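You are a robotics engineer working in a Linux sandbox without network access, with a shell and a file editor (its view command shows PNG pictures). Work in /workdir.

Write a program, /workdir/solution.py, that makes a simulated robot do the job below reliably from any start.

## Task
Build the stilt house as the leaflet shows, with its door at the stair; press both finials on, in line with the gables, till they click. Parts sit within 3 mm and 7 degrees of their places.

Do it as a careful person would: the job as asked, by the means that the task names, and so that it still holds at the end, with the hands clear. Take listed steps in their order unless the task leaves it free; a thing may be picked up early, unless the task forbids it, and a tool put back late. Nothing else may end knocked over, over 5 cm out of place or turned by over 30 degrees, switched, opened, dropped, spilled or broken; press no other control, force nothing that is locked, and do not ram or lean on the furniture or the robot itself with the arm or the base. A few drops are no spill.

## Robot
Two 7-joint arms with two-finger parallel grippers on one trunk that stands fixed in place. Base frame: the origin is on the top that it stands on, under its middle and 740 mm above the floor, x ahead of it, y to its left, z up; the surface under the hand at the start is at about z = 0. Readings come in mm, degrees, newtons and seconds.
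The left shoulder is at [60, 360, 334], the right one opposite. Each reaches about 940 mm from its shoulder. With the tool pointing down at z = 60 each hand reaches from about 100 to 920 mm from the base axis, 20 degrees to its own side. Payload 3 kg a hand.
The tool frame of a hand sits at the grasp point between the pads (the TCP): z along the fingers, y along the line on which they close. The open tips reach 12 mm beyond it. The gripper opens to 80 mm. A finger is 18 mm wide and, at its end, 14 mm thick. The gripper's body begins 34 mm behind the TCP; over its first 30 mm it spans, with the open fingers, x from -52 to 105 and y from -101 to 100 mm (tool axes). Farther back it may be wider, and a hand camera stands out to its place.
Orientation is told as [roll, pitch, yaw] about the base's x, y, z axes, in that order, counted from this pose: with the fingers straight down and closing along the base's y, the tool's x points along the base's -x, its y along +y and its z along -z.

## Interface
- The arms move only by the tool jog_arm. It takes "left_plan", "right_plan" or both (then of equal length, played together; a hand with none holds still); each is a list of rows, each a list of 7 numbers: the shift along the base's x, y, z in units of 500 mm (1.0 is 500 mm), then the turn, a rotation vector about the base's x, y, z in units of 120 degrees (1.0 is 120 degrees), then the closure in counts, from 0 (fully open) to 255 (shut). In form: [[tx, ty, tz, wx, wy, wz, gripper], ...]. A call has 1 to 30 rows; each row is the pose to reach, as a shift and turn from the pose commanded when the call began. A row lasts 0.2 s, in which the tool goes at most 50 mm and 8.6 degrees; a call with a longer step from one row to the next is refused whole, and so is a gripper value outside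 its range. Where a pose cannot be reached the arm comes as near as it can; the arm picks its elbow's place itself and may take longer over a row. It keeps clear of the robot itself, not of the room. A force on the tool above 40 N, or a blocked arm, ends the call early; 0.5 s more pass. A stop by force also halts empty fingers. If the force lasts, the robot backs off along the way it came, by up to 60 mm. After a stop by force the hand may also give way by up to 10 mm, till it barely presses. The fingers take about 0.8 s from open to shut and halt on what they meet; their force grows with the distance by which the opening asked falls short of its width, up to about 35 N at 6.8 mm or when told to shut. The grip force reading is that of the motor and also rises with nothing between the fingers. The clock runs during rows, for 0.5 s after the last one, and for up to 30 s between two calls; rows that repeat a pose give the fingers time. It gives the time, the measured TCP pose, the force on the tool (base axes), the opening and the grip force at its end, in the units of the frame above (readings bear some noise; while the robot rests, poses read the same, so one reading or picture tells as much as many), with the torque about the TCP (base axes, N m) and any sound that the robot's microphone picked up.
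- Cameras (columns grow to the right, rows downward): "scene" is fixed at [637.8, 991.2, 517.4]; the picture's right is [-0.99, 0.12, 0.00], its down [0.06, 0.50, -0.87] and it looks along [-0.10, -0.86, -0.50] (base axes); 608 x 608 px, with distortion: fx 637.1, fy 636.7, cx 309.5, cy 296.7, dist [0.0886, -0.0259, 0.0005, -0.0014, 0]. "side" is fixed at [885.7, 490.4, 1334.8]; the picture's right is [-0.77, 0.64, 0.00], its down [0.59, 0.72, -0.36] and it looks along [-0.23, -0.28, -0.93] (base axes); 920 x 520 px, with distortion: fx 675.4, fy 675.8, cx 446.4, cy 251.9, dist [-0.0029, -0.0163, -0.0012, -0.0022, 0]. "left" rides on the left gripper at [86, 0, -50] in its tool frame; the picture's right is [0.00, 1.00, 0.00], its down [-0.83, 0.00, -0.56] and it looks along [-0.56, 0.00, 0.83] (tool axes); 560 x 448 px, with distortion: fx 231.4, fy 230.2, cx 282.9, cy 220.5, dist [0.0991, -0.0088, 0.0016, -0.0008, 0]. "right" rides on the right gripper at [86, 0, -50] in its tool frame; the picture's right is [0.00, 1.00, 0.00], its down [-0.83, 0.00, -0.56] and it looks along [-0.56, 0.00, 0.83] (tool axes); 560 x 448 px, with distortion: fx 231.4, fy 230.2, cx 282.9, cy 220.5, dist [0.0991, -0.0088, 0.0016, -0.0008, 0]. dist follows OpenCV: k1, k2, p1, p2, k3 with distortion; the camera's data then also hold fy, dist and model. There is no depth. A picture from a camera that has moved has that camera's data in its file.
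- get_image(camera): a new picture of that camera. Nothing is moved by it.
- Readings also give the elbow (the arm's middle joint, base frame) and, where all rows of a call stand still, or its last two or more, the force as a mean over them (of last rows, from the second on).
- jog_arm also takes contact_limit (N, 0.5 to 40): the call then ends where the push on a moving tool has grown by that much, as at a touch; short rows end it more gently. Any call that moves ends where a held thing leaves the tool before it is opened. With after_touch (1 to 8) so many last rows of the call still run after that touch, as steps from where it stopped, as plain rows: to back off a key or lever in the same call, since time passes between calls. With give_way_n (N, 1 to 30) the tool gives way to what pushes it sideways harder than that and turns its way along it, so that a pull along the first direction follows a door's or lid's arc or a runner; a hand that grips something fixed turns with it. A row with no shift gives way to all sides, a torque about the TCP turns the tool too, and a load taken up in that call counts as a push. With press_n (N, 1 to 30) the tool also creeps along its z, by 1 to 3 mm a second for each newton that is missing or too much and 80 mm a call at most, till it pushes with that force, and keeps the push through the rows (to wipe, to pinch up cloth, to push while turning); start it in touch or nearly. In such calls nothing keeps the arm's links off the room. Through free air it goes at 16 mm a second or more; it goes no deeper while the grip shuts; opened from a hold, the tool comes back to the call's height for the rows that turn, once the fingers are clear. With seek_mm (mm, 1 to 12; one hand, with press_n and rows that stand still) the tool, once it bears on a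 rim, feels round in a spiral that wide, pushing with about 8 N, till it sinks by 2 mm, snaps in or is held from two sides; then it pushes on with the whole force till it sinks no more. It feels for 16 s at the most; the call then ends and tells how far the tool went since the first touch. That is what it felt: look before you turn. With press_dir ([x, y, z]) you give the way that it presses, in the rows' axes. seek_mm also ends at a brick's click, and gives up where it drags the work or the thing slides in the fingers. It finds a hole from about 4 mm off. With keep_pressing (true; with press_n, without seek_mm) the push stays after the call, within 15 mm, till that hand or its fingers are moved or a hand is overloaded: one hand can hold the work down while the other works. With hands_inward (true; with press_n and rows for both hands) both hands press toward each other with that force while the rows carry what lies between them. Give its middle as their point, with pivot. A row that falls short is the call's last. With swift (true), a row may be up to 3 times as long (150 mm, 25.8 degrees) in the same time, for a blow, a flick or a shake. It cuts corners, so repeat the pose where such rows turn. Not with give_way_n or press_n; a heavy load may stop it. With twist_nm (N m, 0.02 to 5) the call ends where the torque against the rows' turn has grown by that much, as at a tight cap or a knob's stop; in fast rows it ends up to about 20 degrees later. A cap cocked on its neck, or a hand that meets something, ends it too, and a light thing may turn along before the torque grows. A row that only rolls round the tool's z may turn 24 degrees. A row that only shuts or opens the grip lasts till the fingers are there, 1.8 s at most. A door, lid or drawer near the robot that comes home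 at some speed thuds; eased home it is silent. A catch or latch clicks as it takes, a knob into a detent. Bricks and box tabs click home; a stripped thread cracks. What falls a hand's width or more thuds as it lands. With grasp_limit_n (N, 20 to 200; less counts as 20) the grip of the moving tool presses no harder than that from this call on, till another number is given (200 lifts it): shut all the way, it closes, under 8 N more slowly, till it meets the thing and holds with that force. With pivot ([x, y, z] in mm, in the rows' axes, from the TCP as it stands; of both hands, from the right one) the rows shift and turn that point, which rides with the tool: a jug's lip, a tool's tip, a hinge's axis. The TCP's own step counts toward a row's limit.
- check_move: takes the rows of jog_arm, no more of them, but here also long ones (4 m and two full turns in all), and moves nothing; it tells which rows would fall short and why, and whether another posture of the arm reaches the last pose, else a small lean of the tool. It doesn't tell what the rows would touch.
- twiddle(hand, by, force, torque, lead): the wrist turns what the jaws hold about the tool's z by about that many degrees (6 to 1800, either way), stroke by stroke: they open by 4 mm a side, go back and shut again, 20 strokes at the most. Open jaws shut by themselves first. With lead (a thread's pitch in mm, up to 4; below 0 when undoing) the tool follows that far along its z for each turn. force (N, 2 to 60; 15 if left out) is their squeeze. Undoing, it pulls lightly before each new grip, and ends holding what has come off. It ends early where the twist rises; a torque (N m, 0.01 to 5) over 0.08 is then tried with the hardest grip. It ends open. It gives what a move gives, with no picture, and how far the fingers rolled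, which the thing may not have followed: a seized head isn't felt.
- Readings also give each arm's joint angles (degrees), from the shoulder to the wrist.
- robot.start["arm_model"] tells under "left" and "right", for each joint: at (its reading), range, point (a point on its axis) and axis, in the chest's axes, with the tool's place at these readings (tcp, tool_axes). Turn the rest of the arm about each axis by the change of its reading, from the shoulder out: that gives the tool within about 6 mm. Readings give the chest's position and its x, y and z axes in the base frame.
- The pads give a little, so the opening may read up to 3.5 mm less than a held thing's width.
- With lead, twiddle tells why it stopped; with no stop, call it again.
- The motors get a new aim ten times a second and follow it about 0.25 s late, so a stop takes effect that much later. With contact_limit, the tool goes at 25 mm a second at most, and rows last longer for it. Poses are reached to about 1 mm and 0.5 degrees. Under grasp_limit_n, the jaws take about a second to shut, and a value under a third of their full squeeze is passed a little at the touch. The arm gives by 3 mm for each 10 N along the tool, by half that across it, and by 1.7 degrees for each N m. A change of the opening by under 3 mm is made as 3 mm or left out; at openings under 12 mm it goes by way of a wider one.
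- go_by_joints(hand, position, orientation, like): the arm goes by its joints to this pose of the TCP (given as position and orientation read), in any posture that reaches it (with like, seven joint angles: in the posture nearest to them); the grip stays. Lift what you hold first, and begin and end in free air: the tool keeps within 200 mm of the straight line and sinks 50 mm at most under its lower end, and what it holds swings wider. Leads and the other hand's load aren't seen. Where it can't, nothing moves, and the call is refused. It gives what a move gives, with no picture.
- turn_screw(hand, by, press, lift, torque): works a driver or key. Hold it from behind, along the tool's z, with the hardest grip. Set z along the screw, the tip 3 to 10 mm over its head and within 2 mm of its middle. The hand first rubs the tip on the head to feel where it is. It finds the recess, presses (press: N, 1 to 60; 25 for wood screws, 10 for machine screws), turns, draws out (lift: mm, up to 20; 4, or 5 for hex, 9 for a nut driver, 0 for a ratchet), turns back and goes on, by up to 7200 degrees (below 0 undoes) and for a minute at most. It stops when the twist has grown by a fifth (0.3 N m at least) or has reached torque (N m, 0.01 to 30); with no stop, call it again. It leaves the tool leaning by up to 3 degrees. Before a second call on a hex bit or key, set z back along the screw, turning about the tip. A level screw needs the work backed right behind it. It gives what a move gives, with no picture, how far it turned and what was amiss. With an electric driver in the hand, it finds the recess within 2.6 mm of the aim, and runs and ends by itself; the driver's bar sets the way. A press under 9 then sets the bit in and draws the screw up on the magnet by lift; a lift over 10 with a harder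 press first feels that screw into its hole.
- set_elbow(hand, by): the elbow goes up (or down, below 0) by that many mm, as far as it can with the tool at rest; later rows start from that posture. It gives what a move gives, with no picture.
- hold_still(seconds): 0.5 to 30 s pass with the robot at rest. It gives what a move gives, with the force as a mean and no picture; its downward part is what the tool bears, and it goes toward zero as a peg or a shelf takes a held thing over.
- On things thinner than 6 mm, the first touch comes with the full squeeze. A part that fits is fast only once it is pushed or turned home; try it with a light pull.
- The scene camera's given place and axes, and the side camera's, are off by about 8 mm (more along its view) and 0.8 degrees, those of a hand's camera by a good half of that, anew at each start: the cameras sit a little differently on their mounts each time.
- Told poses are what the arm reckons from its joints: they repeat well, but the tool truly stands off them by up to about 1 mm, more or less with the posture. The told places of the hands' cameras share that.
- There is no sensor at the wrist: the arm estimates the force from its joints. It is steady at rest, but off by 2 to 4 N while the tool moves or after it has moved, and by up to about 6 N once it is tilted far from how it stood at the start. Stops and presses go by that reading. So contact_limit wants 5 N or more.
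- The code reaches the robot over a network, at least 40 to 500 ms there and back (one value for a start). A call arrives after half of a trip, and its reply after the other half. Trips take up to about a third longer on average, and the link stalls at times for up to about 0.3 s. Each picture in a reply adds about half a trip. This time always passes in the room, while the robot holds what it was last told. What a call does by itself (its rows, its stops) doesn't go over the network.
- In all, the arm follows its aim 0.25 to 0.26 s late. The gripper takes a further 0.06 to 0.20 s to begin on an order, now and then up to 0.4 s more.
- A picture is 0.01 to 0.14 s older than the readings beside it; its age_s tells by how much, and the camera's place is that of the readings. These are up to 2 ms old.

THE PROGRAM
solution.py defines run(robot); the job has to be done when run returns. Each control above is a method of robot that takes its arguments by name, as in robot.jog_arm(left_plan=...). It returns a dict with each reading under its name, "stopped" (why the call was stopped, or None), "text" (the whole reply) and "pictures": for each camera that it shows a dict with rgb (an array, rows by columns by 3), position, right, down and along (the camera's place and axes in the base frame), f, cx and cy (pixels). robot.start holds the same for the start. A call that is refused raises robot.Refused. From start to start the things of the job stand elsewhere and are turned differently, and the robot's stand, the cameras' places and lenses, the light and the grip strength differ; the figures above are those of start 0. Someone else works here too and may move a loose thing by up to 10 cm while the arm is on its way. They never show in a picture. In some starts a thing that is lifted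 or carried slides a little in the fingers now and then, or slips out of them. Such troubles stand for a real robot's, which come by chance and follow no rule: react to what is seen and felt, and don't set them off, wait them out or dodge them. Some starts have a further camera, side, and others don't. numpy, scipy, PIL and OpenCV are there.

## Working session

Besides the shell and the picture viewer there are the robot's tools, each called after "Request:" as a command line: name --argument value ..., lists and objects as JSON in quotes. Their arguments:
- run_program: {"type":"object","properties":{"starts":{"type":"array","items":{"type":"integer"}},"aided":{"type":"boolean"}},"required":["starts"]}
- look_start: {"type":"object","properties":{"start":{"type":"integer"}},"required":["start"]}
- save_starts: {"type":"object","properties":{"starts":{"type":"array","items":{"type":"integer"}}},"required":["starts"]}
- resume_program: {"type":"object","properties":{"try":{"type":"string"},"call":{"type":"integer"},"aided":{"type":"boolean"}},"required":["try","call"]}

Start 0 reads:
clock: 0.0
left_position: [540.3, 191.0, 331.5]
left_orientation: [0.0, 0.0, 0.0]
left_wrist_force: [0.0, 0.0, 0.0]
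left_torque: [0.0, 0.0, 0.0]
left_gripper_width: 79.9
left_grip_force: 0.0
left_joint angles: [14.4, -6.4, 4.8, 126.1, 0.6, 60.3, 18.9]
left_elbow: [103.0, 342.0, 656.9]
right_position: [624.9, -244.1, 283.2]
right_orientation: [-0.1, 0.0, -0.1]
right_wrist_force: [0.0, 0.0, 0.0]
right_torque: [0.0, 0.0, 0.0]
right_gripper_width: 79.9
right_grip_force: 0.1
right_joint angles: [6.0, 7.7, 5.8, 116.3, -1.1, 56.0, 12.4]
right_elbow: [182.0, -339.2, 636.0]
chest position: [0.0, 0.0, 334.0]
chest axes: [[1.0, 0.0, 0.0], [0.0, 1.0, 0.0], [0.0, 0.0, 1.0]]
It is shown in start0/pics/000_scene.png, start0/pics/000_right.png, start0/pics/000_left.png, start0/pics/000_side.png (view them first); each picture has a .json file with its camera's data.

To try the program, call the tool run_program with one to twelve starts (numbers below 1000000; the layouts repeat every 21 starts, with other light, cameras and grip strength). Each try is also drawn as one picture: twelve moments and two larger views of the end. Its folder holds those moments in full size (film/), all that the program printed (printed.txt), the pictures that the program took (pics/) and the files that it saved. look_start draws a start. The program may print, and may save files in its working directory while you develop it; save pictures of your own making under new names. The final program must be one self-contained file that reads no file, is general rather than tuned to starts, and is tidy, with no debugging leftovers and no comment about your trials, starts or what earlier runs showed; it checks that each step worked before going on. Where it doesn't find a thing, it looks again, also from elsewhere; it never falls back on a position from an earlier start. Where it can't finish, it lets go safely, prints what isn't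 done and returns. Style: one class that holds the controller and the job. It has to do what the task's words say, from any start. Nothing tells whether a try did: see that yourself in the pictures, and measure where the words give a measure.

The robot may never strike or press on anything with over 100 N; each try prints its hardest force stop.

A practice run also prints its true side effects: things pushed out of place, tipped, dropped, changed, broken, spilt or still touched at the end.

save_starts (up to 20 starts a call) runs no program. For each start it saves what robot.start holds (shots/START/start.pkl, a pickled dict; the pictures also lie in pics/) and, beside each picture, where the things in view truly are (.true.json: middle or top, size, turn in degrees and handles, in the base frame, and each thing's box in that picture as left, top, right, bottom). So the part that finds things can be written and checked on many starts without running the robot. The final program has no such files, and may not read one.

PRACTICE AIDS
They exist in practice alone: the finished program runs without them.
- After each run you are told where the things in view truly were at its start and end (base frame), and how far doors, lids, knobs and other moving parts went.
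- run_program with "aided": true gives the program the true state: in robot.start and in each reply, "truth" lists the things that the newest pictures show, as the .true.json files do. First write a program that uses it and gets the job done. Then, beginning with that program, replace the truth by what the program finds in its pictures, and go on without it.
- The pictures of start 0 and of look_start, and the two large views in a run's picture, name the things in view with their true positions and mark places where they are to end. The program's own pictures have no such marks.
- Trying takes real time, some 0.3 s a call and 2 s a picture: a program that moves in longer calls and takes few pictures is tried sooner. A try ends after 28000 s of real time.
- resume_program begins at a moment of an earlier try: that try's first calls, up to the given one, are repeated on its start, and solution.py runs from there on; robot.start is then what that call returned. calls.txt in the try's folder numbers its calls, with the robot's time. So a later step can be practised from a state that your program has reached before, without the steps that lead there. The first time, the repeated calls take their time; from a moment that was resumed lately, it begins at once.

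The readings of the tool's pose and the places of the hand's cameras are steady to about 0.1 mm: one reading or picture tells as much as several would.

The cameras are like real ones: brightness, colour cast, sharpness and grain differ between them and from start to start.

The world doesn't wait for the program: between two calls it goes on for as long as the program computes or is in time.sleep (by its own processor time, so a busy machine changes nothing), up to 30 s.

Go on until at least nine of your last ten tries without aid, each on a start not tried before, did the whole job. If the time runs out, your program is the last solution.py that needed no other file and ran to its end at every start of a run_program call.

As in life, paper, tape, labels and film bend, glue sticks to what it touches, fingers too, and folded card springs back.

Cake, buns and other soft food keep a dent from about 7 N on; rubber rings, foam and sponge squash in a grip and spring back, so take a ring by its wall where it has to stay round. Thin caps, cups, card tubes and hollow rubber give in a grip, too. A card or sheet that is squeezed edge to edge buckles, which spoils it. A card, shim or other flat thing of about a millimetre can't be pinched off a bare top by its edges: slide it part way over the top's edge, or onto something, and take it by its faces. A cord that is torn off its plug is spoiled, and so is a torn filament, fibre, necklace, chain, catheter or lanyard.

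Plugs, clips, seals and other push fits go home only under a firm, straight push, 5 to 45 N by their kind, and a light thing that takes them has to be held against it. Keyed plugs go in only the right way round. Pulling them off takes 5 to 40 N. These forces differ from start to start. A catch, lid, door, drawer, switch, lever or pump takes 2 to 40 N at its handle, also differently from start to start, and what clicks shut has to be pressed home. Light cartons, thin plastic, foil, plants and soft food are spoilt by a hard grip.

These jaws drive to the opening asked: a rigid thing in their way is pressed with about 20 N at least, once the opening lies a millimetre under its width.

```bash
cd /workdir; ls -laR . | head -50; cat start0/pics/*.json | head -150; nproc; free -g; python3 -c "import sys,numpy,scipy,cv2,PIL;print(sys.version,numpy.__version__,scipy.__version__,cv2.__version__,PIL.__version__)"
```

```text
.:
total 16
drwxr-xr-x  4 agent agent 4096 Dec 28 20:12 .
drwxr-xr-x 22 root  root  4096 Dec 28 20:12 ..
drwxr-xr-x  2 agent agent 4096 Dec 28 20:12 pics
drwxr-xr-x  3 agent agent 4096 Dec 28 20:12 start0

./pics:
total 8
drwxr-xr-x 2 agent agent 4096 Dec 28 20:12 .
drwxr-xr-x 4 agent agent 4096 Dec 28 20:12 ..

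./start0:
total 12
drwxr-xr-x 3 agent agent 4096 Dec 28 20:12 .
drwxr-xr-x 4 agent agent 4096 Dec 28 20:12 ..
drwxr-xr-x 2 agent agent 4096 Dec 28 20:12 pics

./start0/pics:
total 1964
drwxr-xr-x 2 agent agent   4096 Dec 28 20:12 .
drwxr-xr-x 3 agent agent   4096 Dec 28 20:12 ..
-rw-r--r-- 1 agent agent    272 Jan  1  1970 000_left.json
-rw-r--r-- 1 agent agent 367376 Jan  1  1970 000_left.png
-rw-r--r-- 1 agent agent    273 Jan  1  1970 000_right.json
-rw-r--r-- 1 agent agent 308809 Jan  1  1970 000_right.png
-rw-r--r-- 1 agent agent    273 Jan  1  1970 000_scene.json
-rw-r--r-- 1 agent agent 572654 Jan  1  1970 000_scene.png
-rw-r--r-- 1 agent agent    277 Jan  1  1970 000_side.json
-rw-r--r-- 1 agent agent 731976 Jan  1  1970 000_side.png
{"position": [454.2, 191.6, 381.5], "right": [0.0008, 1.0, -0.0024], "down": [0.8272, 0.0007, 0.5618], "along": [0.5618, -0.0025, -0.8272], "f": 231.4, "cx": 282.9, "cy": 220.5, "fy": 230.2, "dist": [0.0991, -0.0088, 0.0016, -0.0008, 0], "model": "radial", "age_s": 0.139}{"position": [539.8, -243.0, 333.1], "right": [0.0016, 1.0, -0.0034], "down": [0.8268, 0.0006, 0.5625], "along": [0.5625, -0.0038, -0.8268], "f": 231.4, "cx": 282.9, "cy": 220.5, "fy": 230.2, "dist": [0.0991, -0.0088, 0.0016, -0.0008, 0], "model": "radial", "age_s": 0.117}{"position": [637.8, 991.2, 517.4], "right": [-0.993, 0.1183, 0.0], "down": [0.0591, 0.4961, -0.8663], "along": [-0.1025, -0.8602, -0.4996], "f": 637.1, "cx": 309.5, "cy": 296.7, "fy": 636.7, "dist": [0.0886, -0.0259, 0.0005, -0.0014, 0], "model": "radial", "age_s": 0.112}{"position": [885.7, 490.4, 1334.8], "right": [-0.7699, 0.6381, 0.0], "down": [0.5949, 0.7178, -0.3618], "along": [-0.2309, -0.2786, -0.9322], "f": 675.4, "cx": 446.4, "cy": 251.9, "fy": 675.8, "dist": [-0.0029, -0.0163, -0.0012, -0.0022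, 0], "model": "radial", "age_s": 0.116}2
               total        used        free      shared  buff/cache   available
Mem:               3           0           3           0           0           3
Swap:              0           0           0
3.13.15 (main, Aug  5 2026, 12:25:43) [GCC 15.3.0] 2.3.5 1.16.1 4.12.0 12.3.0
```

View /workdir/start0/pics/000_scene.png

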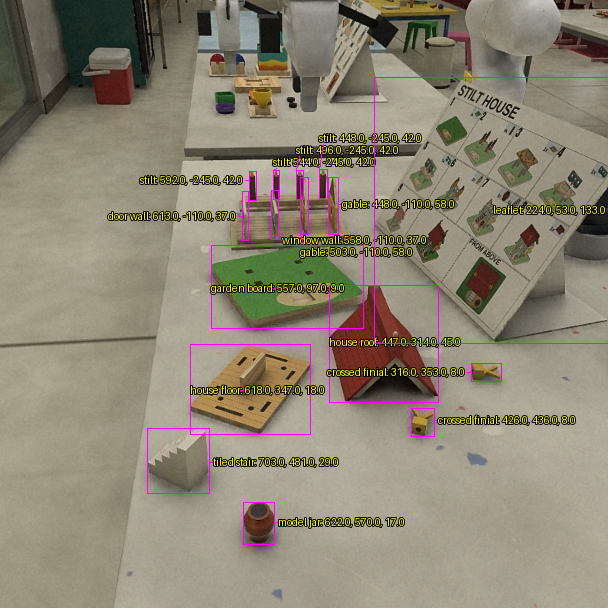

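View /workdir/start0/pics/000_side.png

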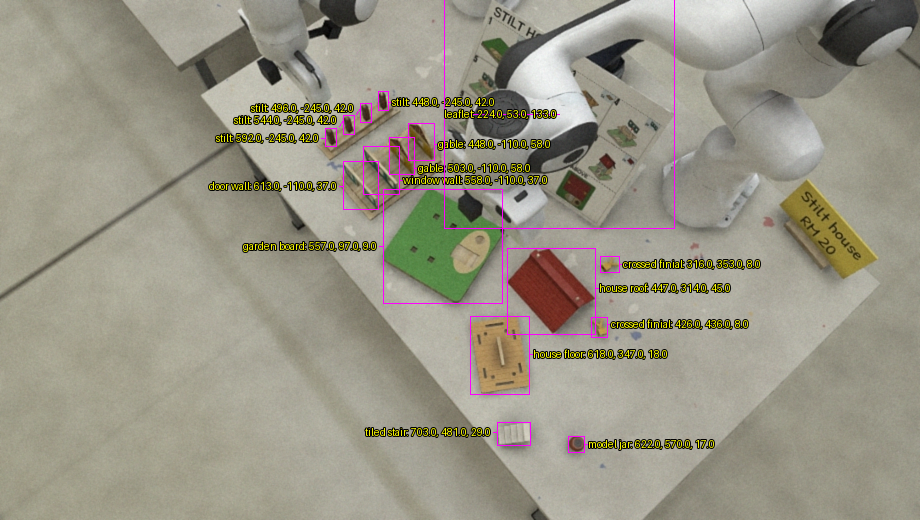

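View /workdir/start0/pics/000_left.png

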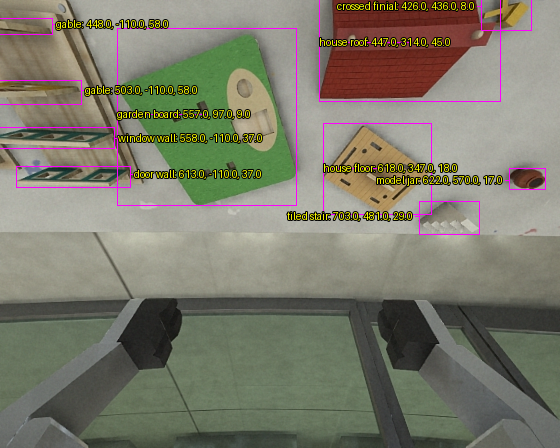

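View /workdir/start0/pics/000_right.png

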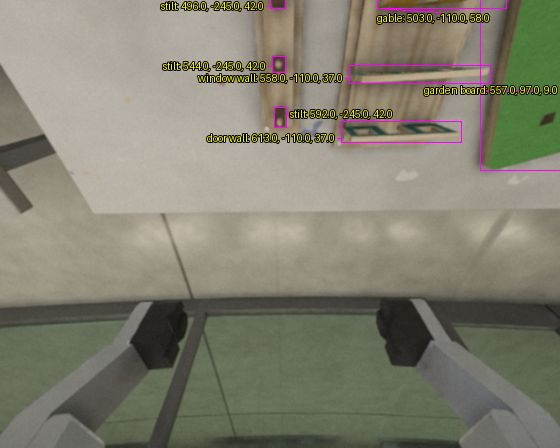

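Request:
save_starts --starts '[0,1,2,3,4,5,6,7,8,9,10,11,12,13,14,15,16,17,18,19]'

```text
shots/0: start.pkl, pics/000_scene.true.json, pics/000_right.true.json, pics/000_left.true.json, pics/000_side.true.json
shots/1: start.pkl, pics/000_scene.true.json, pics/000_right.true.json, pics/000_left.true.json, pics/000_side.true.json
shots/2: start.pkl, pics/000_scene.true.json, pics/000_right.true.json, pics/000_left.true.json, pics/000_side.true.json
shots/3: start.pkl, pics/000_scene.true.json, pics/000_right.true.json, pics/000_left.true.json, pics/000_side.true.json
shots/4: start.pkl, pics/000_scene.true.json, pics/000_right.true.json, pics/000_left.true.json, pics/000_side.true.json
shots/5: start.pkl, pics/000_scene.true.json, pics/000_right.true.json, pics/000_left.true.json, pics/000_side.true.json
shots/6: start.pkl, pics/000_scene.true.json, pics/000_right.true.json, pics/000_left.true.json, pics/000_side.true.json
shots/7: start.pkl, pics/000_scene.true.json, pics/000_right.true.json, pics/000_left.true.json, pics/000_side.true.json
shots/8: start.pkl, pics/000_scene.true.json, pics/000_right.true.json, pics/000_left.true.json, pics/000_side.true.json
shots/9: start.pkl, pics/000_scene.true.json, pics/000_right.true.json, pics/000_left.true.json, pics/000_side.true.json
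shots/10: start.pkl, pics/000_scene.true.json, pics/000_right.true.json, pics/000_left.true.json, pics/000_side.true.json
shots/11: start.pkl, pics/000_scene.true.json, pics/000_right.true.json, pics/000_left.true.json, pics/000_side.true.json
shots/12: start.pkl, pics/000_scene.true.json, pics/000_right.true.json, pics/000_left.true.json, pics/000_side.true.json
shots/13: start.pkl, pics/000_scene.true.json, pics/000_right.true.json, pics/000_left.true.json, pics/000_side.true.json
shots/14: start.pkl, pics/000_scene.true.json, pics/000_right.true.json, pics/000_left.true.json, pics/000_side.true.json
shots/15: start.pkl, pics/000_scene.true.json, pics/000_right.true.json, pics/000_left.true.json, pics/000_side.true.json
shots/16: start.pkl, pics/000_scene.true.json, pics/000_right.true.json, pics/000_left.true.json, pics/000_side.true.json
shots/17: start.pkl, pics/000_scene.true.json, pics/000_right.true.json, pics/000_left.true.json, pics/000_side.true.json
shots/18: start.pkl, pics/000_scene.true.json, pics/000_right.true.json, pics/000_left.true.json, pics/000_side.true.json
shots/19: start.pkl, pics/000_scene.true.json, pics/000_right.true.json, pics/000_left.true.json, pics/000_side.true.json
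```

Request:
look_start --start 1

```text
clock: 0.0
left_position: [655.0, 241.0, 295.8]
left_orientation: [0.0, 0.0, -0.1]
left_wrist_force: [0.0, 0.0, 0.0]
left_torque: [0.0, 0.0, 0.0]
left_gripper_width: 80.1
left_grip_force: 0.1
left_joint angles: [6.9, 11.9, 4.7, 108.6, -1.1, 59.5, 12.0]
left_elbow: [204.0, 335.9, 626.1]
right_position: [632.7, -250.2, 347.3]
right_orientation: [0.0, 0.0, 0.0]
right_wrist_force: [0.0, 0.0, 0.0]
right_torque: [0.0, 0.0, 0.0]
right_gripper_width: 80.1
right_grip_force: 0.0
right_joint angles: [5.7, 5.5, 5.4, 109.4, -0.6, 65.2, 11.3]
right_elbow: [171.0, -340.9, 641.1]
chest position: [-0.1, 0.1, 334.1]
chest axes: [[1.0, 0.0, 0.0], [0.0, 1.0, 0.0], [0.0, 0.0, 1.0]]
pictures: runs/002_start1/pics/000_scene.png, runs/002_start1/pics/000_right.png, runs/002_start1/pics/000_left.png, runs/002_start1/pics/000_side.png
```

```bash
cd /workdir; ls shots/0 shots/0/pics; python3 -c "
import json
d=json.load(open('shots/0/pics/000_scene.true.json'))
print(type(d))
for t in (d if isinstance(d,list) else d.items()): print(t)
import pickle
s=pickle.load(open('shots/0/start.pkl','rb'))
for k,v in s.items():
    if k=='pictures':
        for c,p in v.items(): print(c,{a:(b if a!='rgb' else b.shape) for a,b in p.items()})
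    else: print(k,':',v)
"
```

```text
shots/0:
pics
start.pkl

shots/0/pics:
000_left.json
000_left.png
000_left.true.json
000_right.json
000_right.png
000_right.true.json
000_scene.json
000_scene.png
000_scene.true.json
000_side.json
000_side.png
000_side.true.json
<class 'dict'>
('time_s', 0.0)
('things', [{'name': 'garden board', 'centre': [557.0, 97.0, 9.0], 'size': [190.0, 190.0, 18.0], 'yaw': -162.0, 'tilt': 0, 'foot_top_z': [0.0, 18.0], 'box': [211, 245, 363, 328]}, {'name': 'stilt', 'centre': [592.0, -245.0, 42.0], 'size': [12.0, 12.0, 71.0], 'yaw': 90.0, 'tilt': 0, 'foot_top_z': [6.0, 77.0], 'box': [249, 171, 256, 200]}, {'name': 'stilt', 'centre': [544.0, -245.0, 42.0], 'size': [12.0, 12.0, 71.0], 'yaw': 90.0, 'tilt': 0, 'foot_top_z': [6.0, 77.0], 'box': [273, 170, 279, 199]}, {'name': 'stilt', 'centre': [496.0, -245.0, 42.0], 'size': [12.0, 12.0, 71.0], 'yaw': 90.0, 'tilt': 0, 'foot_top_z': [6.0, 77.0], 'box': [296, 170, 303, 199]}, {'name': 'stilt', 'centre': [448.0, -245.0, 42.0], 'size': [12.0, 12.0, 71.0], 'yaw': 90.0, 'tilt': 0, 'foot_top_z': [6.0, 77.0], 'box': [319, 169, 327, 199]}, {'name': 'house floor', 'centre': [618.0, 347.0, 18.0], 'size': [142.0, 96.0, 36.0], 'yaw': 59.0, 'tilt': 0, 'foot_top_z': [0.0, 36.0], 'box': [190, 344, 310, 434]}, {'name': 'window wall', 'centre': [558.0, -110.0, 37.0], 'size': [112.0, 5.0, 58.0], 'yaw': 90.0, 'tilt': 0, 'foot_top_z': [8.0, 66.0], 'box': [271, 190, 278, 239]}, {'name': 'door wall', 'centre': [613.0, -110.0, 37.0], 'size': [112.0, 5.0, 58.0], 'yaw': 90.0, 'tilt': 0, 'foot_top_z': [8.0, 66.0], 'box': [242, 191, 248, 240]}, {'name': 'gable', 'centre': [503.0, -110.0, 58.0], 'size': [78.0, 5.0, 101.0], 'yaw': 90.0, 'tilt': 0, 'foot_top_z': [8.0, 109.0], 'box': [300, 177, 308, 234]}, {'name': 'gable', 'centre':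 [448.0, -110.0, 58.0], 'size': [78.0, 5.0, 101.0], 'yaw': 90.0, 'tilt': 0, 'foot_top_z': [8.0, 109.0], 'box': [328, 177, 338, 234]}, {'name': 'tiled stair', 'centre': [703.0, 481.0, 29.0], 'size': [32.0, 54.0, 57.0], 'yaw': 53.0, 'tilt': 0, 'foot_top_z': [0.0, 57.0], 'box': [147, 428, 209, 493]}, {'name': 'model jar', 'centre': [622.0, 570.0, 17.0], 'size': [29.0, 29.0, 33.0], 'yaw': -62.0, 'tilt': 0, 'foot_top_z': [0.0, 33.0], 'box': [243, 502, 274, 544]}, {'name': 'house roof', 'centre': [447.0, 314.0, 45.0], 'size': [142.0, 118.0, 90.0], 'yaw': 90.0, 'tilt': 0, 'foot_top_z': [0.0, 90.0], 'box': [329, 285, 438, 402]}, {'name': 'crossed finial', 'centre': [426.0, 436.0, 8.0], 'size': [16.0, 25.0, 34.0], 'yaw': -115.0, 'tilt': 90, 'foot_top_z': [0.0, 16.0], 'box': [411, 408, 434, 436]}, {'name': 'crossed finial', 'centre': [316.0, 353.0, 8.0], 'size': [16.0, 25.0, 34.0], 'yaw': 172.0, 'tilt': 90, 'foot_top_z': [0.0, 16.0], 'box': [471, 363, 501, 381]}, {'name': 'leaflet', 'centre': [224.0, 53.0, 133.0], 'size': [420.0, 193.0, 265.0], 'yaw': 102.0, 'tilt': 0, 'foot_top_z': [0.0, 265.0], 'box': [374, 77, 625, 343]}])
stopped : None
text : clock: 0.0
left_position: [540.3, 191.0, 331.5]
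left_orientation: [0.0, 0.0, 0.0]
left_wrist_force: [0.0, 0.0, 0.0]
left_torque: [0.0, 0.0, 0.0]
left_gripper_width: 79.9
left_grip_force: 0.0
left_joint angles: [14.4, -6.4, 4.8, 126.1, 0.6, 60.3, 18.9]
left_elbow: [103.0, 342.0, 656.9]
right_position: [624.9, -244.1, 283.2]
right_orientation: [-0.1, 0.0, -0.1]
right_wrist_force: [0.0, 0.0, 0.0]
right_torque: [0.0, 0.0, 0.0]
right_gripper_width: 79.9
right_grip_force: 0.1
right_joint angles: [6.0, 7.7, 5.8, 116.3, -1.1, 56.0, 12.4]
right_elbow: [182.0, -339.2, 636.0]
chest position: [0.0, 0.0, 334.0]
chest axes: [[1.0, 0.0, 0.0], [0.0, 1.0, 0.0], [0.0, 0.0, 1.0]]
clock : 0.0
left_position : [540.3, 191.0, 331.5]
left_orientation : [0.0, 0.0, 0.0]
left_wrist_force : [0.0, 0.0, 0.0]
left_torque : [0.0, 0.0, 0.0]
left_gripper_width : 79.9
left_grip_force : 0.0
left_joint angles : [14.4, -6.4, 4.8, 126.1, 0.6, 60.3, 18.9]
left_elbow : [103.0, 342.0, 656.9]
right_position : [624.9, -244.1, 283.2]
right_orientation : [-0.1, 0.0, -0.1]
right_wrist_force : [0.0, 0.0, 0.0]
right_torque : [0.0, 0.0, 0.0]
right_gripper_width : 79.9
right_grip_force : 0.1
right_joint angles : [6.0, 7.7, 5.8, 116.3, -1.1, 56.0, 12.4]
right_elbow : [182.0, -339.2, 636.0]
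chest position : [0.0, 0.0, 334.0]
chest axes : [[1.0, 0.0, 0.0], [0.0, 1.0, 0.0], [0.0, 0.0, 1.0]]
scene {'position': array([637.8, 991.2, 517.4]), 'right': array([-0.993 ,  0.1183,  0.    ]), 'down': array([ 0.0591,  0.4961, -0.8663]), 'along': array([-0.1025, -0.8602, -0.4996]), 'f': 637.1, 'cx': 309.5, 'cy': 296.7, 'fy': 636.7, 'dist': array([ 0.0886, -0.0259,  0.0005, -0.0014,  0.    ]), 'model': 'radial', 'age_s': 0.112, 'rgb': (608, 608, 3)}
right {'position': array([ 539.8, -243. ,  333.1]), 'right': array([ 0.0016,  1.    , -0.0034]), 'down': array([8.268e-01, 6.000e-04, 5.625e-01]), 'along': array([ 0.5625, -0.0038, -0.8268]), 'f': 231.4, 'cx': 282.9, 'cy': 220.5, 'fy': 230.2, 'dist': array([ 0.0991, -0.0088,  0.0016, -0.0008,  0.    ]), 'model': 'radial', 'age_s': 0.117, 'rgb': (448, 560, 3)}
left {'position': array([454.2, 191.6, 381.5]), 'right': array([ 8.0e-04,  1.0e+00, -2.4e-03]), 'down': array([8.272e-01, 7.000e-04, 5.618e-01]), 'along': array([ 0.5618, -0.0025, -0.8272]), 'f': 231.4, 'cx': 282.9, 'cy': 220.5, 'fy': 230.2, 'dist': array([ 0.0991, -0.0088,  0.0016, -0.0008,  0.    ]), 'model': 'radial', 'age_s': 0.139, 'rgb': (448, 560, 3)}
side {'position': array([ 885.7,  490.4, 1334.8]), 'right': array([-0.7699,  0.6381,  0.    ]), 'down': array([ 0.5949,  0.7178, -0.3618]), 'along': array([-0.2309, -0.2786, -0.9322]), 'f': 675.4, 'cx': 446.4, 'cy': 251.9, 'fy': 675.8, 'dist': array([-0.0029, -0.0163, -0.0012, -0.0022,  0.    ]), 'model': 'radial', 'age_s': 0.116, 'rgb': (520, 920, 3)}
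arm_model : {'left': {'at': [14.41, -6.39, 4.84, 126.11, 0.64, 60.26, 18.89], 'range': [[-164.0, 164.0], [-99.0, 99.0], [-164.0, 164.0], [6.0, 174.0], [-164.0, 164.0], [-33.0, 179.0], [-209.0, 119.0]], 'point': [[60.0, 360.0, 0.0], [60.0, 360.0, 0.0], [25.9, 368.8, 314.1], [103.3, 341.7, 323.2], [457.2, 219.5, 204.4], [457.2, 219.5, 204.4], [540.4, 191.0, 97.4]], 'axis': [[0.0, 0.0, -1.0], [0.2489, 0.9685, 0.0], [0.1078, -0.0277, -0.9938], [0.3291, 0.9442, 0.0094], [-0.8215, 0.2814, 0.496], [0.3239, 0.9461, -0.0003], [0.0, 0.0003, 1.0]], 'slides': [False, False, False, False, False, False, False], 'tcp': [540.4, 191.0, -2.6], 'tool_axes': [[-1.0, 0.0002, 0.0], [0.0002, 1.0, -0.0003], [0.0, -0.0003, -1.0]]}, 'right': {'at': [5.95, 7.72, 5.84, 116.27, -1.06, 56.04, 12.39], 'range': [[-164.0, 164.0], [-99.0, 99.0], [-164.0, 164.0], [6.0, 174.0], [-164.0, 164.0], [-33.0, 179.0], [-209.0, 119.0]], 'point': [[60.0, -360.0, 0.0], [60.0, -360.0, 0.0], [102.2, -355.6, 313.2], [182.3, -338.8, 302.1], [538.8, -262.7, 156.1], [538.8, -262.7, 156.1], [624.9, -244.0, 49.1]], 'axis': [[0.0, 0.0, 1.0], [-0.1037, 0.9946, 0.0], [0.1337, 0.0139, 0.9909], [-0.2035, 0.979, 0.0137], [0.8106, 0.1763, -0.5585], [-0.2136, 0.9769, -0.0017], [0.0006, -0.0016, -1.0]], 'slides': [False, False, False, False, False, False, False], 'tcp': [624.9, -244.2, -50.9], 'tool_axes': [[-1.0, 0.001, -0.0006], [0.001, 1.0, -0.0016], [0.0006, -0.0016, -1.0]]}}
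```

View /workdir/runs/002_start1/pics/000_scene.png

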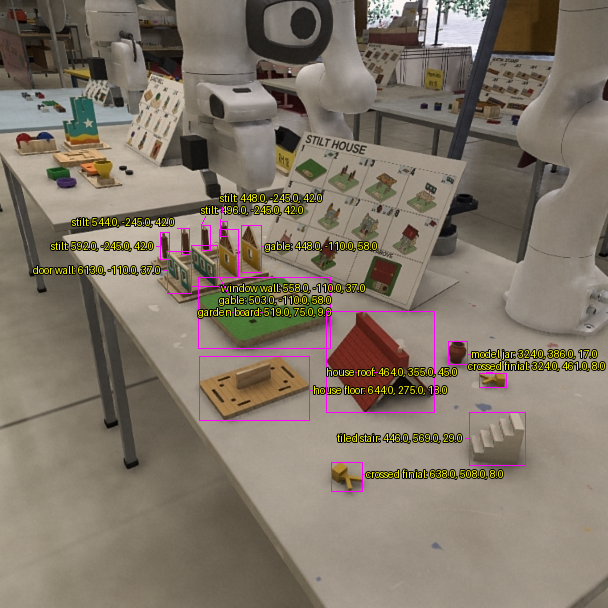

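View /workdir/runs/002_start1/pics/000_side.png

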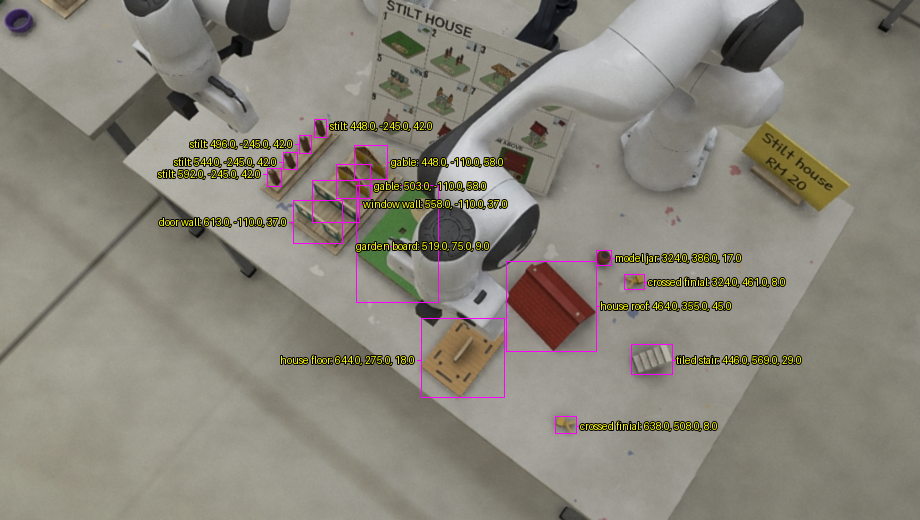

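Request:
save_starts --starts '[20,21,22,23,24,25,26,27,28,29,30,31,32,33,34,35,36,37,38,39]'

```text
shots/20: start.pkl, pics/000_scene.true.json, pics/000_right.true.json, pics/000_left.true.json, pics/000_side.true.json
shots/21: start.pkl, pics/000_scene.true.json, pics/000_right.true.json, pics/000_left.true.json, pics/000_side.true.json
shots/22: start.pkl, pics/000_scene.true.json, pics/000_right.true.json, pics/000_left.true.json, pics/000_side.true.json
shots/23: start.pkl, pics/000_scene.true.json, pics/000_right.true.json, pics/000_left.true.json, pics/000_side.true.json
shots/24: start.pkl, pics/000_scene.true.json, pics/000_right.true.json, pics/000_left.true.json, pics/000_side.true.json
shots/25: start.pkl, pics/000_scene.true.json, pics/000_right.true.json, pics/000_left.true.json, pics/000_side.true.json
shots/26: start.pkl, pics/000_scene.true.json, pics/000_right.true.json, pics/000_left.true.json, pics/000_side.true.json
shots/27: start.pkl, pics/000_scene.true.json, pics/000_right.true.json, pics/000_left.true.json, pics/000_side.true.json
shots/28: start.pkl, pics/000_scene.true.json, pics/000_right.true.json, pics/000_left.true.json, pics/000_side.true.json
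shots/29: start.pkl, pics/000_scene.true.json, pics/000_right.true.json, pics/000_left.true.json, pics/000_side.true.json
shots/30: start.pkl, pics/000_scene.true.json, pics/000_right.true.json, pics/000_left.true.json, pics/000_side.true.json
shots/31: start.pkl, pics/000_scene.true.json, pics/000_right.true.json, pics/000_left.true.json, pics/000_side.true.json
shots/32: start.pkl, pics/000_scene.true.json, pics/000_right.true.json, pics/000_left.true.json, pics/000_side.true.json
shots/33: start.pkl, pics/000_scene.true.json, pics/000_right.true.json, pics/000_left.true.json, pics/000_side.true.json
shots/34: start.pkl, pics/000_scene.true.json, pics/000_right.true.json, pics/000_left.true.json, pics/000_side.true.json
shots/35: start.pkl, pics/000_scene.true.json, pics/000_right.true.json, pics/000_left.true.json, pics/000_side.true.json
shots/36: start.pkl, pics/000_scene.true.json, pics/000_right.true.json, pics/000_left.true.json, pics/000_side.true.json
shots/37: start.pkl, pics/000_scene.true.json, pics/000_right.true.json, pics/000_left.true.json, pics/000_side.true.json
shots/38: start.pkl, pics/000_scene.true.json, pics/000_right.true.json, pics/000_left.true.json, pics/000_side.true.json
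shots/39: start.pkl, pics/000_scene.true.json, pics/000_right.true.json, pics/000_left.true.json, pics/000_side.true.json
```

```bash
cd /workdir; cat > /tmp/tab.py <<'E'
import json,glob,pickle,sys
for s in range(int(sys.argv[1]),int(sys.argv[2])):
    th={}
    for f in glob.glob(f'shots/{s}/pics/*.true.json'):
        for t in json.load(open(f))['things']:
            th[(t['name'],tuple(t['centre']))]=t
    st=pickle.load(open(f'shots/{s}/start.pkl','rb'))
    print(s,list(st['pictures']),st['pictures']['scene']['position'],st['pictures']['scene']['f'], st['pictures']['left']['f'],st['pictures']['left']['rgb'].shape, st['left_position'],st['right_position'])
    print('   ','; '.join(f"{k[0].split()[-1] if 'wall' not in k[0] else k[0].split()[0]} {int(k[1][0])},{int(k[1][1])},{int(k[1][2])} y{int(t['yaw'])}" for k,t in sorted(th.items())))
E
python3 /tmp/tab.py 0 23
```

```text
0 ['scene', 'right', 'left', 'side'] [637.8 991.2 517.4] 637.1 231.4 (448, 560, 3) [540.3, 191.0, 331.5] [624.9, -244.1, 283.2]
    finial 316,353,8 y172; finial 426,436,8 y-115; door 613,-110,37 y90; gable 448,-110,58 y90; gable 503,-110,58 y90; board 557,97,9 y-162; floor 618,347,18 y59; roof 447,314,45 y90; leaflet 224,53,133 y102; jar 622,570,17 y-62; stilt 448,-245,42 y90; stilt 496,-245,42 y90; stilt 544,-245,42 y90; stilt 592,-245,42 y90; stair 703,481,29 y53; window 558,-110,37 y90
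1 ['scene', 'right', 'left', 'side'] [964.7 900.8 519.5] 563.2 231.4 (448, 560, 3) [655.0, 241.0, 295.8] [632.7, -250.2, 347.3]
    finial 324,461,8 y-37; finial 638,508,8 y103; door 613,-110,37 y90; gable 448,-110,58 y90; gable 503,-110,58 y90; board 519,75,9 y-91; floor 644,275,18 y-1; roof 464,355,45 y79; jar 324,386,17 y-50; stilt 448,-245,42 y90; stilt 496,-245,42 y90; stilt 544,-245,42 y90; stilt 592,-245,42 y90; stair 446,569,29 y52; window 558,-110,37 y90
2 ['scene', 'right', 'left', 'side'] [1111.6 -540.2  453.5] 637.5 231.4 (448, 560, 3) [636.6, 228.9, 326.1] [554.4, -205.0, 279.6]
    finial 659,414,8 y-72; finial 683,262,8 y32; door 613,-110,37 y90; gable 448,-110,58 y90; gable 503,-110,58 y90; board 596,83,9 y-177; floor 454,576,18 y-166; roof 488,315,45 y-12; jar 328,324,17 y-153; stilt 448,-245,42 y90; stilt 496,-245,42 y90; stilt 544,-245,42 y90; stilt 592,-245,42 y90; stair 681,505,29 y-171; window 558,-110,37 y90
3 ['scene', 'right', 'left', 'side'] [ 813.3 -660.1  333.5] 570.8 231.4 (448, 560, 3) [615.6, 328.1, 295.4] [594.2, -192.1, 273.8]
    finial 366,497,8 y-11; finial 382,195,8 y-4; door 613,-60,37 y90; gable 448,-60,58 y90; gable 503,-60,58 y90; board 603,128,9 y84; floor 551,334,18 y-14; roof 630,564,45 y-63; jar 481,495,17 y-77; stilt 448,-195,42 y90; stilt 496,-195,42 y90; stilt 544,-195,42 y90; stilt 592,-195,42 y90; stair 382,311,29 y20; window 558,-60,37 y90
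4 ['scene', 'right', 'left', 'side'] [ 678.4 1369.6  544.2] 820.5 231.4 (448, 560, 3) [475.4, 279.4, 328.3] [479.2, -192.5, 314.5]
    finial 513,588,8 y-95; finial 701,388,8 y153; door 613,-110,37 y90; gable 448,-110,58 y90; gable 503,-110,58 y90; board 577,110,9 y-11; floor 611,331,18 y85; roof 410,343,45 y175; leaflet 216,4,133 y105; jar 709,332,17 y-131; stilt 448,-245,42 y90; stilt 496,-245,42 y90; stilt 544,-245,42 y90; stilt 592,-245,42 y90; stair 572,469,29 y-18; window 558,-110,37 y90
5 ['scene', 'right', 'left', 'side'] [804.9 894.  514.5] 641.8 231.4 (448, 560, 3) [535.0, 203.8, 324.5] [591.4, -238.3, 333.4]
    finial 325,384,8 y99; finial 631,493,8 y-87; door 613,-110,37 y90; gable 448,-110,58 y90; gable 503,-110,58 y90; board 531,60,9 y90; floor 653,346,18 y79; roof 455,342,45 y-44; leaflet 198,64,133 y100; jar 711,218,17 y-113; stilt 448,-245,42 y90; stilt 496,-245,42 y90; stilt 544,-245,42 y90; stilt 592,-245,42 y90; stair 500,511,29 y-151; window 558,-110,37 y90
6 ['scene', 'right', 'left', 'side'] [1612.9 1377.7  625.5] 820.5 231.4 (448, 560, 3) [543.8, 263.6, 310.6] [624.6, -258.5, 332.5]
    finial 422,17,8 y-169; finial 611,390,8 y-107; door 613,-110,37 y90; gable 448,-110,58 y90; gable 503,-110,58 y90; board 586,79,9 y-169; floor 684,516,18 y-82; roof 464,290,45 y-177; jar 514,418,17 y89; stilt 448,-245,42 y90; stilt 496,-245,42 y90; stilt 544,-245,42 y90; stilt 592,-245,42 y90; stair 528,481,29 y-158; window 558,-110,37 y90
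7 ['scene', 'right', 'left', 'side'] [1369.6 -671.1  678.1] 820.5 231.4 (448, 560, 3) [588.5, 294.2, 326.8] [578.6, -283.1, 259.1]
    finial 511,567,8 y-172; finial 526,475,8 y-149; door 613,-110,37 y90; gable 448,-110,58 y90; gable 503,-110,58 y90; board 494,94,9 y63; floor 645,379,18 y-86; roof 489,322,45 y92; jar 667,185,17 y-29; stilt 448,-245,42 y90; stilt 496,-245,42 y90; stilt 544,-245,42 y90; stilt 592,-245,42 y90; stair 635,511,29 y-115; window 558,-110,37 y90
8 ['scene', 'right', 'left', 'side'] [1099.1  861.3  412.3] 510.9 231.4 (448, 560, 3) [521.8, 267.7, 303.8] [598.5, -263.0, 344.2]
    finial 279,351,8 y109; finial 657,489,8 y13; door 613,-110,37 y90; gable 448,-110,58 y90; gable 503,-110,58 y90; board 581,100,9 y-127; floor 317,461,18 y9; roof 445,323,45 y-176; leaflet 200,84,133 y91; jar 377,144,17 y-135; stilt 448,-245,42 y90; stilt 496,-245,42 y90; stilt 544,-245,42 y90; stilt 592,-245,42 y90; stair 514,536,29 y-136; window 558,-110,37 y90
9 ['scene', 'right', 'left', 'side'] [1089.   795.4  389.9] 515.0 231.4 (448, 560, 3) [512.4, 235.6, 257.9] [550.7, -242.1, 331.9]
    finial 519,399,8 y92; finial 558,496,8 y-91; door 613,-110,37 y90; gable 448,-110,58 y90; gable 503,-110,58 y90; board 598,88,9 y96; floor 610,314,18 y100; roof 401,414,45 y176; leaflet 220,77,133 y77; jar 432,256,17 y-46; stilt 448,-245,42 y90; stilt 496,-245,42 y90; stilt 544,-245,42 y90; stilt 592,-245,42 y90; stair 636,434,29 y-66; window 558,-110,37 y90
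10 ['scene', 'right', 'left', 'side'] [1136.8 1586.2  805.7] 820.5 231.4 (448, 560, 3) [629.0, 256.3, 350.0] [581.2, -285.2, 248.1]
    finial 250,318,8 y12; finial 339,406,8 y176; door 563,-110,37 y90; gable 398,-110,58 y90; gable 453,-110,58 y90; board 504,81,9 y-6; floor 618,364,18 y-66; roof 436,314,45 y90; jar 304,561,17 y26; stilt 398,-245,42 y90; stilt 446,-245,42 y90; stilt 494,-245,42 y90; stilt 542,-245,42 y90; stair 514,526,29 y-100; window 508,-110,37 y90
11 ['scene', 'right', 'left', 'side'] [1085.3  799.8  515.3] 525.6 231.4 (448, 560, 3) [523.6, 197.5, 260.0] [552.8, -277.8, 318.3]
    finial 498,558,8 y85; finial 613,546,8 y166; door 613,-110,37 y90; gable 448,-110,58 y90; gable 503,-110,58 y90; board 476,80,9 y4; floor 665,295,18 y105; roof 464,323,45 y118; leaflet 260,173,133 y91; jar 527,483,17 y164; stilt 448,-245,42 y90; stilt 496,-245,42 y90; stilt 544,-245,42 y90; stilt 592,-245,42 y90; stair 327,483,29 y-99; window 558,-110,37 y90
12 ['scene', 'right', 'left', 'side'] [ 812.2 -638.5  466.8] 635.8 231.4 (448, 560, 3) [560.9, 230.5, 324.7] [607.3, -251.7, 326.5]
    finial 260,480,8 y-63; finial 329,377,8 y-157; door 613,-110,37 y90; gable 448,-110,58 y90; gable 503,-110,58 y90; board 561,109,9 y-83; floor 649,366,18 y-20; roof 464,315,45 y89; jar 547,532,17 y-144; stilt 448,-245,42 y90; stilt 496,-245,42 y90; stilt 544,-245,42 y90; stilt 592,-245,42 y90; stair 673,577,29 y-141; window 558,-110,37 y90
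13 ['scene', 'right', 'left', 'side'] [910.3 909.1 494.3] 620.3 231.4 (448, 560, 3) [490.9, 215.2, 318.0] [567.6, -218.7, 304.1]
    finial 249,334,8 y151; finial 447,477,8 y53; door 613,-110,37 y90; gable 448,-110,58 y90; gable 503,-110,58 y90; board 511,95,9 y88; floor 664,320,18 y142; roof 472,334,45 y-133; leaflet 237,69,133 y91; jar 392,469,17 y106; stilt 448,-245,42 y90; stilt 496,-245,42 y90; stilt 544,-245,42 y90; stilt 592,-245,42 y90; stair 691,532,29 y42; window 558,-110,37 y90
14 ['scene', 'right', 'left', 'side'] [ 1194.1 -1003.9   369.9] 820.5 231.4 (448, 560, 3) [634.6, 203.9, 249.4] [535.1, -278.3, 316.7]
    finial 302,376,8 y39; finial 486,137,8 y171; door 613,-110,37 y90; gable 448,-110,58 y90; gable 503,-110,58 y90; board 633,83,9 y3; floor 630,421,18 y31; roof 460,315,45 y87; leaflet 231,73,133 y100; jar 632,225,17 y-90; stilt 448,-245,42 y90; stilt 496,-245,42 y90; stilt 544,-245,42 y90; stilt 592,-245,42 y90; stair 286,453,29 y15; window 558,-110,37 y90
15 ['scene', 'right', 'left', 'side'] [ 701.2 1031.9  426. ] 592.6 231.4 (448, 560, 3) [570.6, 260.5, 246.7] [640.9, -270.9, 241.6]
    finial 234,442,8 y-28; finial 411,478,8 y3; door 613,-110,37 y90; gable 448,-110,58 y90; gable 503,-110,58 y90; board 551,65,9 y5; floor 656,509,18 y-84; roof 574,317,45 y87; leaflet 246,-2,133 y86; jar 283,291,17 y-135; stilt 448,-245,42 y90; stilt 496,-245,42 y90; stilt 544,-245,42 y90; stilt 592,-245,42 y90; stair 713,342,29 y80; window 558,-110,37 y90
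16 ['scene', 'right', 'left', 'side'] [1001.3  890.6  402.8] 563.6 231.4 (448, 560, 3) [544.2, 225.4, 265.9] [559.8, -240.1, 241.8]
    finial 305,371,8 y-137; finial 632,265,8 y71; door 613,-110,37 y90; gable 448,-110,58 y90; gable 503,-110,58 y90; board 523,101,9 y-170; floor 646,444,18 y126; roof 461,349,45 y89; leaflet 274,113,133 y89; jar 452,537,17 y-107; stilt 448,-245,42 y90; stilt 496,-245,42 y90; stilt 544,-245,42 y90; stilt 592,-245,42 y90; stair 518,477,29 y-134; window 558,-110,37 y90
17 ['scene', 'right', 'left', 'side'] [ 951.  -621.9  403.5] 583.1 231.4 (448, 560, 3) [605.6, 302.5, 334.7] [581.2, -228.3, 348.8]
    finial 429,118,8 y-87; finial 588,428,8 y48; door 613,-110,37 y90; gable 448,-110,58 y90; gable 503,-110,58 y90; board 620,81,9 y165; floor 616,313,18 y-168; roof 433,312,45 y-61; jar 527,510,17 y175; stilt 448,-245,42 y90; stilt 496,-245,42 y90; stilt 544,-245,42 y90; stilt 592,-245,42 y90; stair 420,472,29 y-97; window 558,-110,37 y90
18 ['scene', 'right', 'left', 'side'] [ 828.5 -633.8  492.9] 737.3 231.4 (448, 560, 3) [502.4, 249.7, 259.0] [554.6, -149.1, 271.0]
    finial 260,453,8 y-148; finial 337,382,8 y-103; door 613,-110,37 y90; gable 448,-110,58 y90; gable 503,-110,58 y90; board 486,65,9 y3; floor 541,288,18 y-34; roof 624,500,45 y-65; leaflet 265,39,133 y91; jar 407,294,17 y41; stilt 448,-245,42 y90; stilt 496,-245,42 y90; stilt 544,-245,42 y90; stilt 592,-245,42 y90; stair 482,536,29 y-102; window 558,-110,37 y90
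19 ['scene', 'right', 'left', 'side'] [ 911.8 -576.9  339.4] 679.0 231.4 (448, 560, 3) [576.2, 326.6, 245.8] [532.8, -171.6, 279.6]
    finial 222,344,8 y18; finial 499,507,8 y-16; door 513,-60,37 y90; gable 348,-60,58 y90; gable 403,-60,58 y90; board 452,136,9 y11; floor 513,345,18 y96; roof 369,382,45 y-102; leaflet 207,48,133 y92; jar 167,576,17 y-120; stilt 348,-195,42 y90; stilt 396,-195,42 y90; stilt 444,-195,42 y90; stilt 492,-195,42 y90; stair 547,595,29 y-131; window 458,-60,37 y90
20 ['scene', 'right', 'left', 'side'] [ 794.1 -664.4  478.5] 729.5 231.4 (448, 560, 3) [548.5, 242.4, 266.7] [526.0, -267.2, 335.3]
    finial 519,512,8 y58; finial 633,435,8 y-29; door 613,-110,37 y90; gable 448,-110,58 y90; gable 503,-110,58 y90; board 557,94,9 y80; floor 646,300,18 y27; roof 469,336,45 y86; leaflet 242,156,133 y86; jar 367,478,17 y-84; stilt 448,-245,42 y90; stilt 496,-245,42 y90; stilt 544,-245,42 y90; stilt 592,-245,42 y90; stair 671,521,29 y-2; window 558,-110,37 y90
21 ['scene', 'right', 'left', 'side'] [ 705.  1027.9  363.6] 712.6 231.4 (448, 560, 3) [517.5, 260.9, 267.2] [585.9, -259.0, 333.5]
    finial 316,353,8 y172; finial 426,436,8 y-115; door 613,-110,37 y90; gable 448,-110,58 y90; gable 503,-110,58 y90; board 557,97,9 y-162; floor 618,347,18 y59; roof 447,314,45 y90; leaflet 224,53,133 y102; jar 622,570,17 y-62; stilt 448,-245,42 y90; stilt 496,-245,42 y90; stilt 544,-245,42 y90; stilt 592,-245,42 y90; stair 703,481,29 y53; window 558,-110,37 y90
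22 ['scene', 'right', 'left', 'side'] [1237.8 -830.1  475.6] 820.5 231.4 (448, 560, 3) [555.2, 288.8, 314.3] [563.7, -223.4, 328.7]
    finial 324,461,8 y-37; finial 638,508,8 y103; door 613,-110,37 y90; gable 448,-110,58 y90; gable 503,-110,58 y90; board 519,75,9 y-91; floor 644,276,18 y-1; roof 464,355,45 y79; jar 323,386,17 y-50; stilt 448,-245,42 y90; stilt 496,-245,42 y90; stilt 544,-245,42 y90; stilt 592,-245,42 y90; stair 445,569,29 y52; window 558,-110,37 y90
```

```bash
cd /workdir; python3 /tmp/tab.py 23 40 | grep -v finial; mkdir -p v; python3 -c "
from PIL import Image
import json
ims=[]
for s in [0,5,9,11,13,16]:
    im=Image.open(f'shots/{s}/pics/000_scene.png')
    t=[t for t in json.load(open(f'shots/{s}/pics/000_scene.true.json'))['things'] if t['name']=='leaflet']
    print(s,t)
im=Image.open('shots/11/pics/000_scene.png'); im.save('v/a.png')
im=Image.open('shots/0/pics/000_scene.png').crop((370,70,608,345)).resize((952,1100),Image.LANCZOS); im.save('v/b.png')
"
```

```text
23 ['scene', 'right', 'left', 'side'] [ 948.3 -641.2  435.1] 640.2 231.4 (448, 560, 3) [615.5, 318.5, 245.2] [618.5, -204.6, 292.8]
24 ['scene', 'right', 'left', 'side'] [1164.5  893.7  367.2] 543.0 231.4 (448, 560, 3) [544.6, 393.2, 256.8] [643.7, -212.4, 258.7]
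25 ['scene', 'right', 'left', 'side'] [ 859.8 1000.2  381.7] 698.6 231.4 (448, 560, 3) [473.1, 213.3, 287.9] [484.3, -213.3, 293.9]
26 ['scene', 'right', 'left', 'side'] [ 906.6 -612.1  358.9] 668.5 231.4 (448, 560, 3) [642.0, 260.6, 317.0] [543.7, -183.0, 303.5]
27 ['scene', 'right', 'left', 'side'] [ 953.9 -985.8  541.3] 820.5 231.4 (448, 560, 3) [615.0, 224.0, 341.4] [547.6, -281.7, 346.2]
28 ['scene', 'right', 'left', 'side'] [ 797.7 1002.9  383.5] 779.2 231.4 (448, 560, 3) [553.3, 270.2, 309.7] [599.3, -206.4, 285.1]
29 ['scene', 'right', 'left', 'side'] [1149.7  839.7  335.7] 508.8 231.4 (448, 560, 3) [520.4, 294.1, 341.4] [478.5, -212.4, 299.8]
30 ['scene', 'right', 'left', 'side'] [1025.   838.8  393.4] 523.8 231.4 (448, 560, 3) [554.7, 203.9, 329.0] [591.9, -225.0, 333.4]
31 ['scene', 'right', 'left', 'side'] [921.8 972.6 348.6] 530.7 231.4 (448, 560, 3) [622.8, 236.2, 350.6] [613.8, -288.5, 337.5]
32 ['scene', 'right', 'left', 'side'] [1082.4 -541.8  474.8] 683.6 231.4 (448, 560, 3) [526.0, 215.7, 350.4] [619.4, -295.3, 305.4]
33 ['scene', 'right', 'left', 'side'] [1036.   881.1  456.3] 528.3 231.4 (448, 560, 3) [630.7, 268.6, 348.0] [591.0, -231.7, 279.6]
34 ['scene', 'right', 'left', 'side'] [1268.5 1074.6  590.7] 816.8 231.4 (448, 560, 3) [502.2, 195.3, 321.2] [514.6, -180.7, 311.3]
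35 ['scene', 'right', 'left', 'side'] [ 816.1 1004.   352.7] 513.0 231.4 (448, 560, 3) [531.7, 248.2, 295.7] [587.6, -253.0, 260.6]
36 ['scene', 'right', 'left', 'side'] [1185.  1376.9  650.3] 820.5 231.4 (448, 560, 3) [540.4, 802.5, 254.5] [605.8, -252.4, 327.0]
37 ['scene', 'right', 'left', 'side'] [1093.8 -460.   540.1] 591.6 231.4 (448, 560, 3) [526.1, 244.7, 262.3] [618.0, -172.8, 259.2]
38 ['scene', 'right', 'left', 'side'] [1053.3  848.4  364.7] 546.6 231.4 (448, 560, 3) [561.6, 307.9, 340.3] [485.9, -204.0, 350.5]
39 ['scene', 'right', 'left', 'side'] [1378.4 -650.9  620. ] 811.9 231.4 (448, 560, 3) [585.7, 328.7, 245.0] [538.8, -152.3, 271.4]
0 [{'name': 'leaflet', 'centre': [224.0, 53.0, 133.0], 'size': [420.0, 193.0, 265.0], 'yaw': 102.0, 'tilt': 0, 'foot_top_z': [0.0, 265.0], 'box': [374, 77, 625, 343]}]
5 [{'name': 'leaflet', 'centre': [198.0, 64.0, 133.0], 'size': [420.0, 193.0, 265.0], 'yaw': 100.0, 'tilt': 0, 'foot_top_z': [0.0, 265.0], 'box': [354, 80, 625, 344]}]
9 [{'name': 'leaflet', 'centre': [220.0, 77.0, 133.0], 'size': [420.0, 193.0, 265.0], 'yaw': 77.0, 'tilt': 0, 'foot_top_z': [0.0, 265.0], 'box': [302, 181, 486, 344]}]
11 [{'name': 'leaflet', 'centre': [260.0, 173.0, 133.0], 'size': [420.0, 193.0, 265.0], 'yaw': 91.0, 'tilt': 0, 'foot_top_z': [0.0, 265.0], 'box': [308, 154, 540, 350]}]
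13 [{'name': 'leaflet', 'centre': [237.0, 69.0, 133.0], 'size': [420.0, 193.0, 265.0], 'yaw': 91.0, 'tilt': 0, 'foot_top_z': [0.0, 265.0], 'box': [328, 98, 570, 329]}]
16 [{'name': 'leaflet', 'centre': [274.0, 113.0, 133.0], 'size': [420.0, 193.0, 265.0], 'yaw': 89.0, 'tilt': 0, 'foot_top_z': [0.0, 265.0], 'box': [301, 145, 528, 341]}]
```

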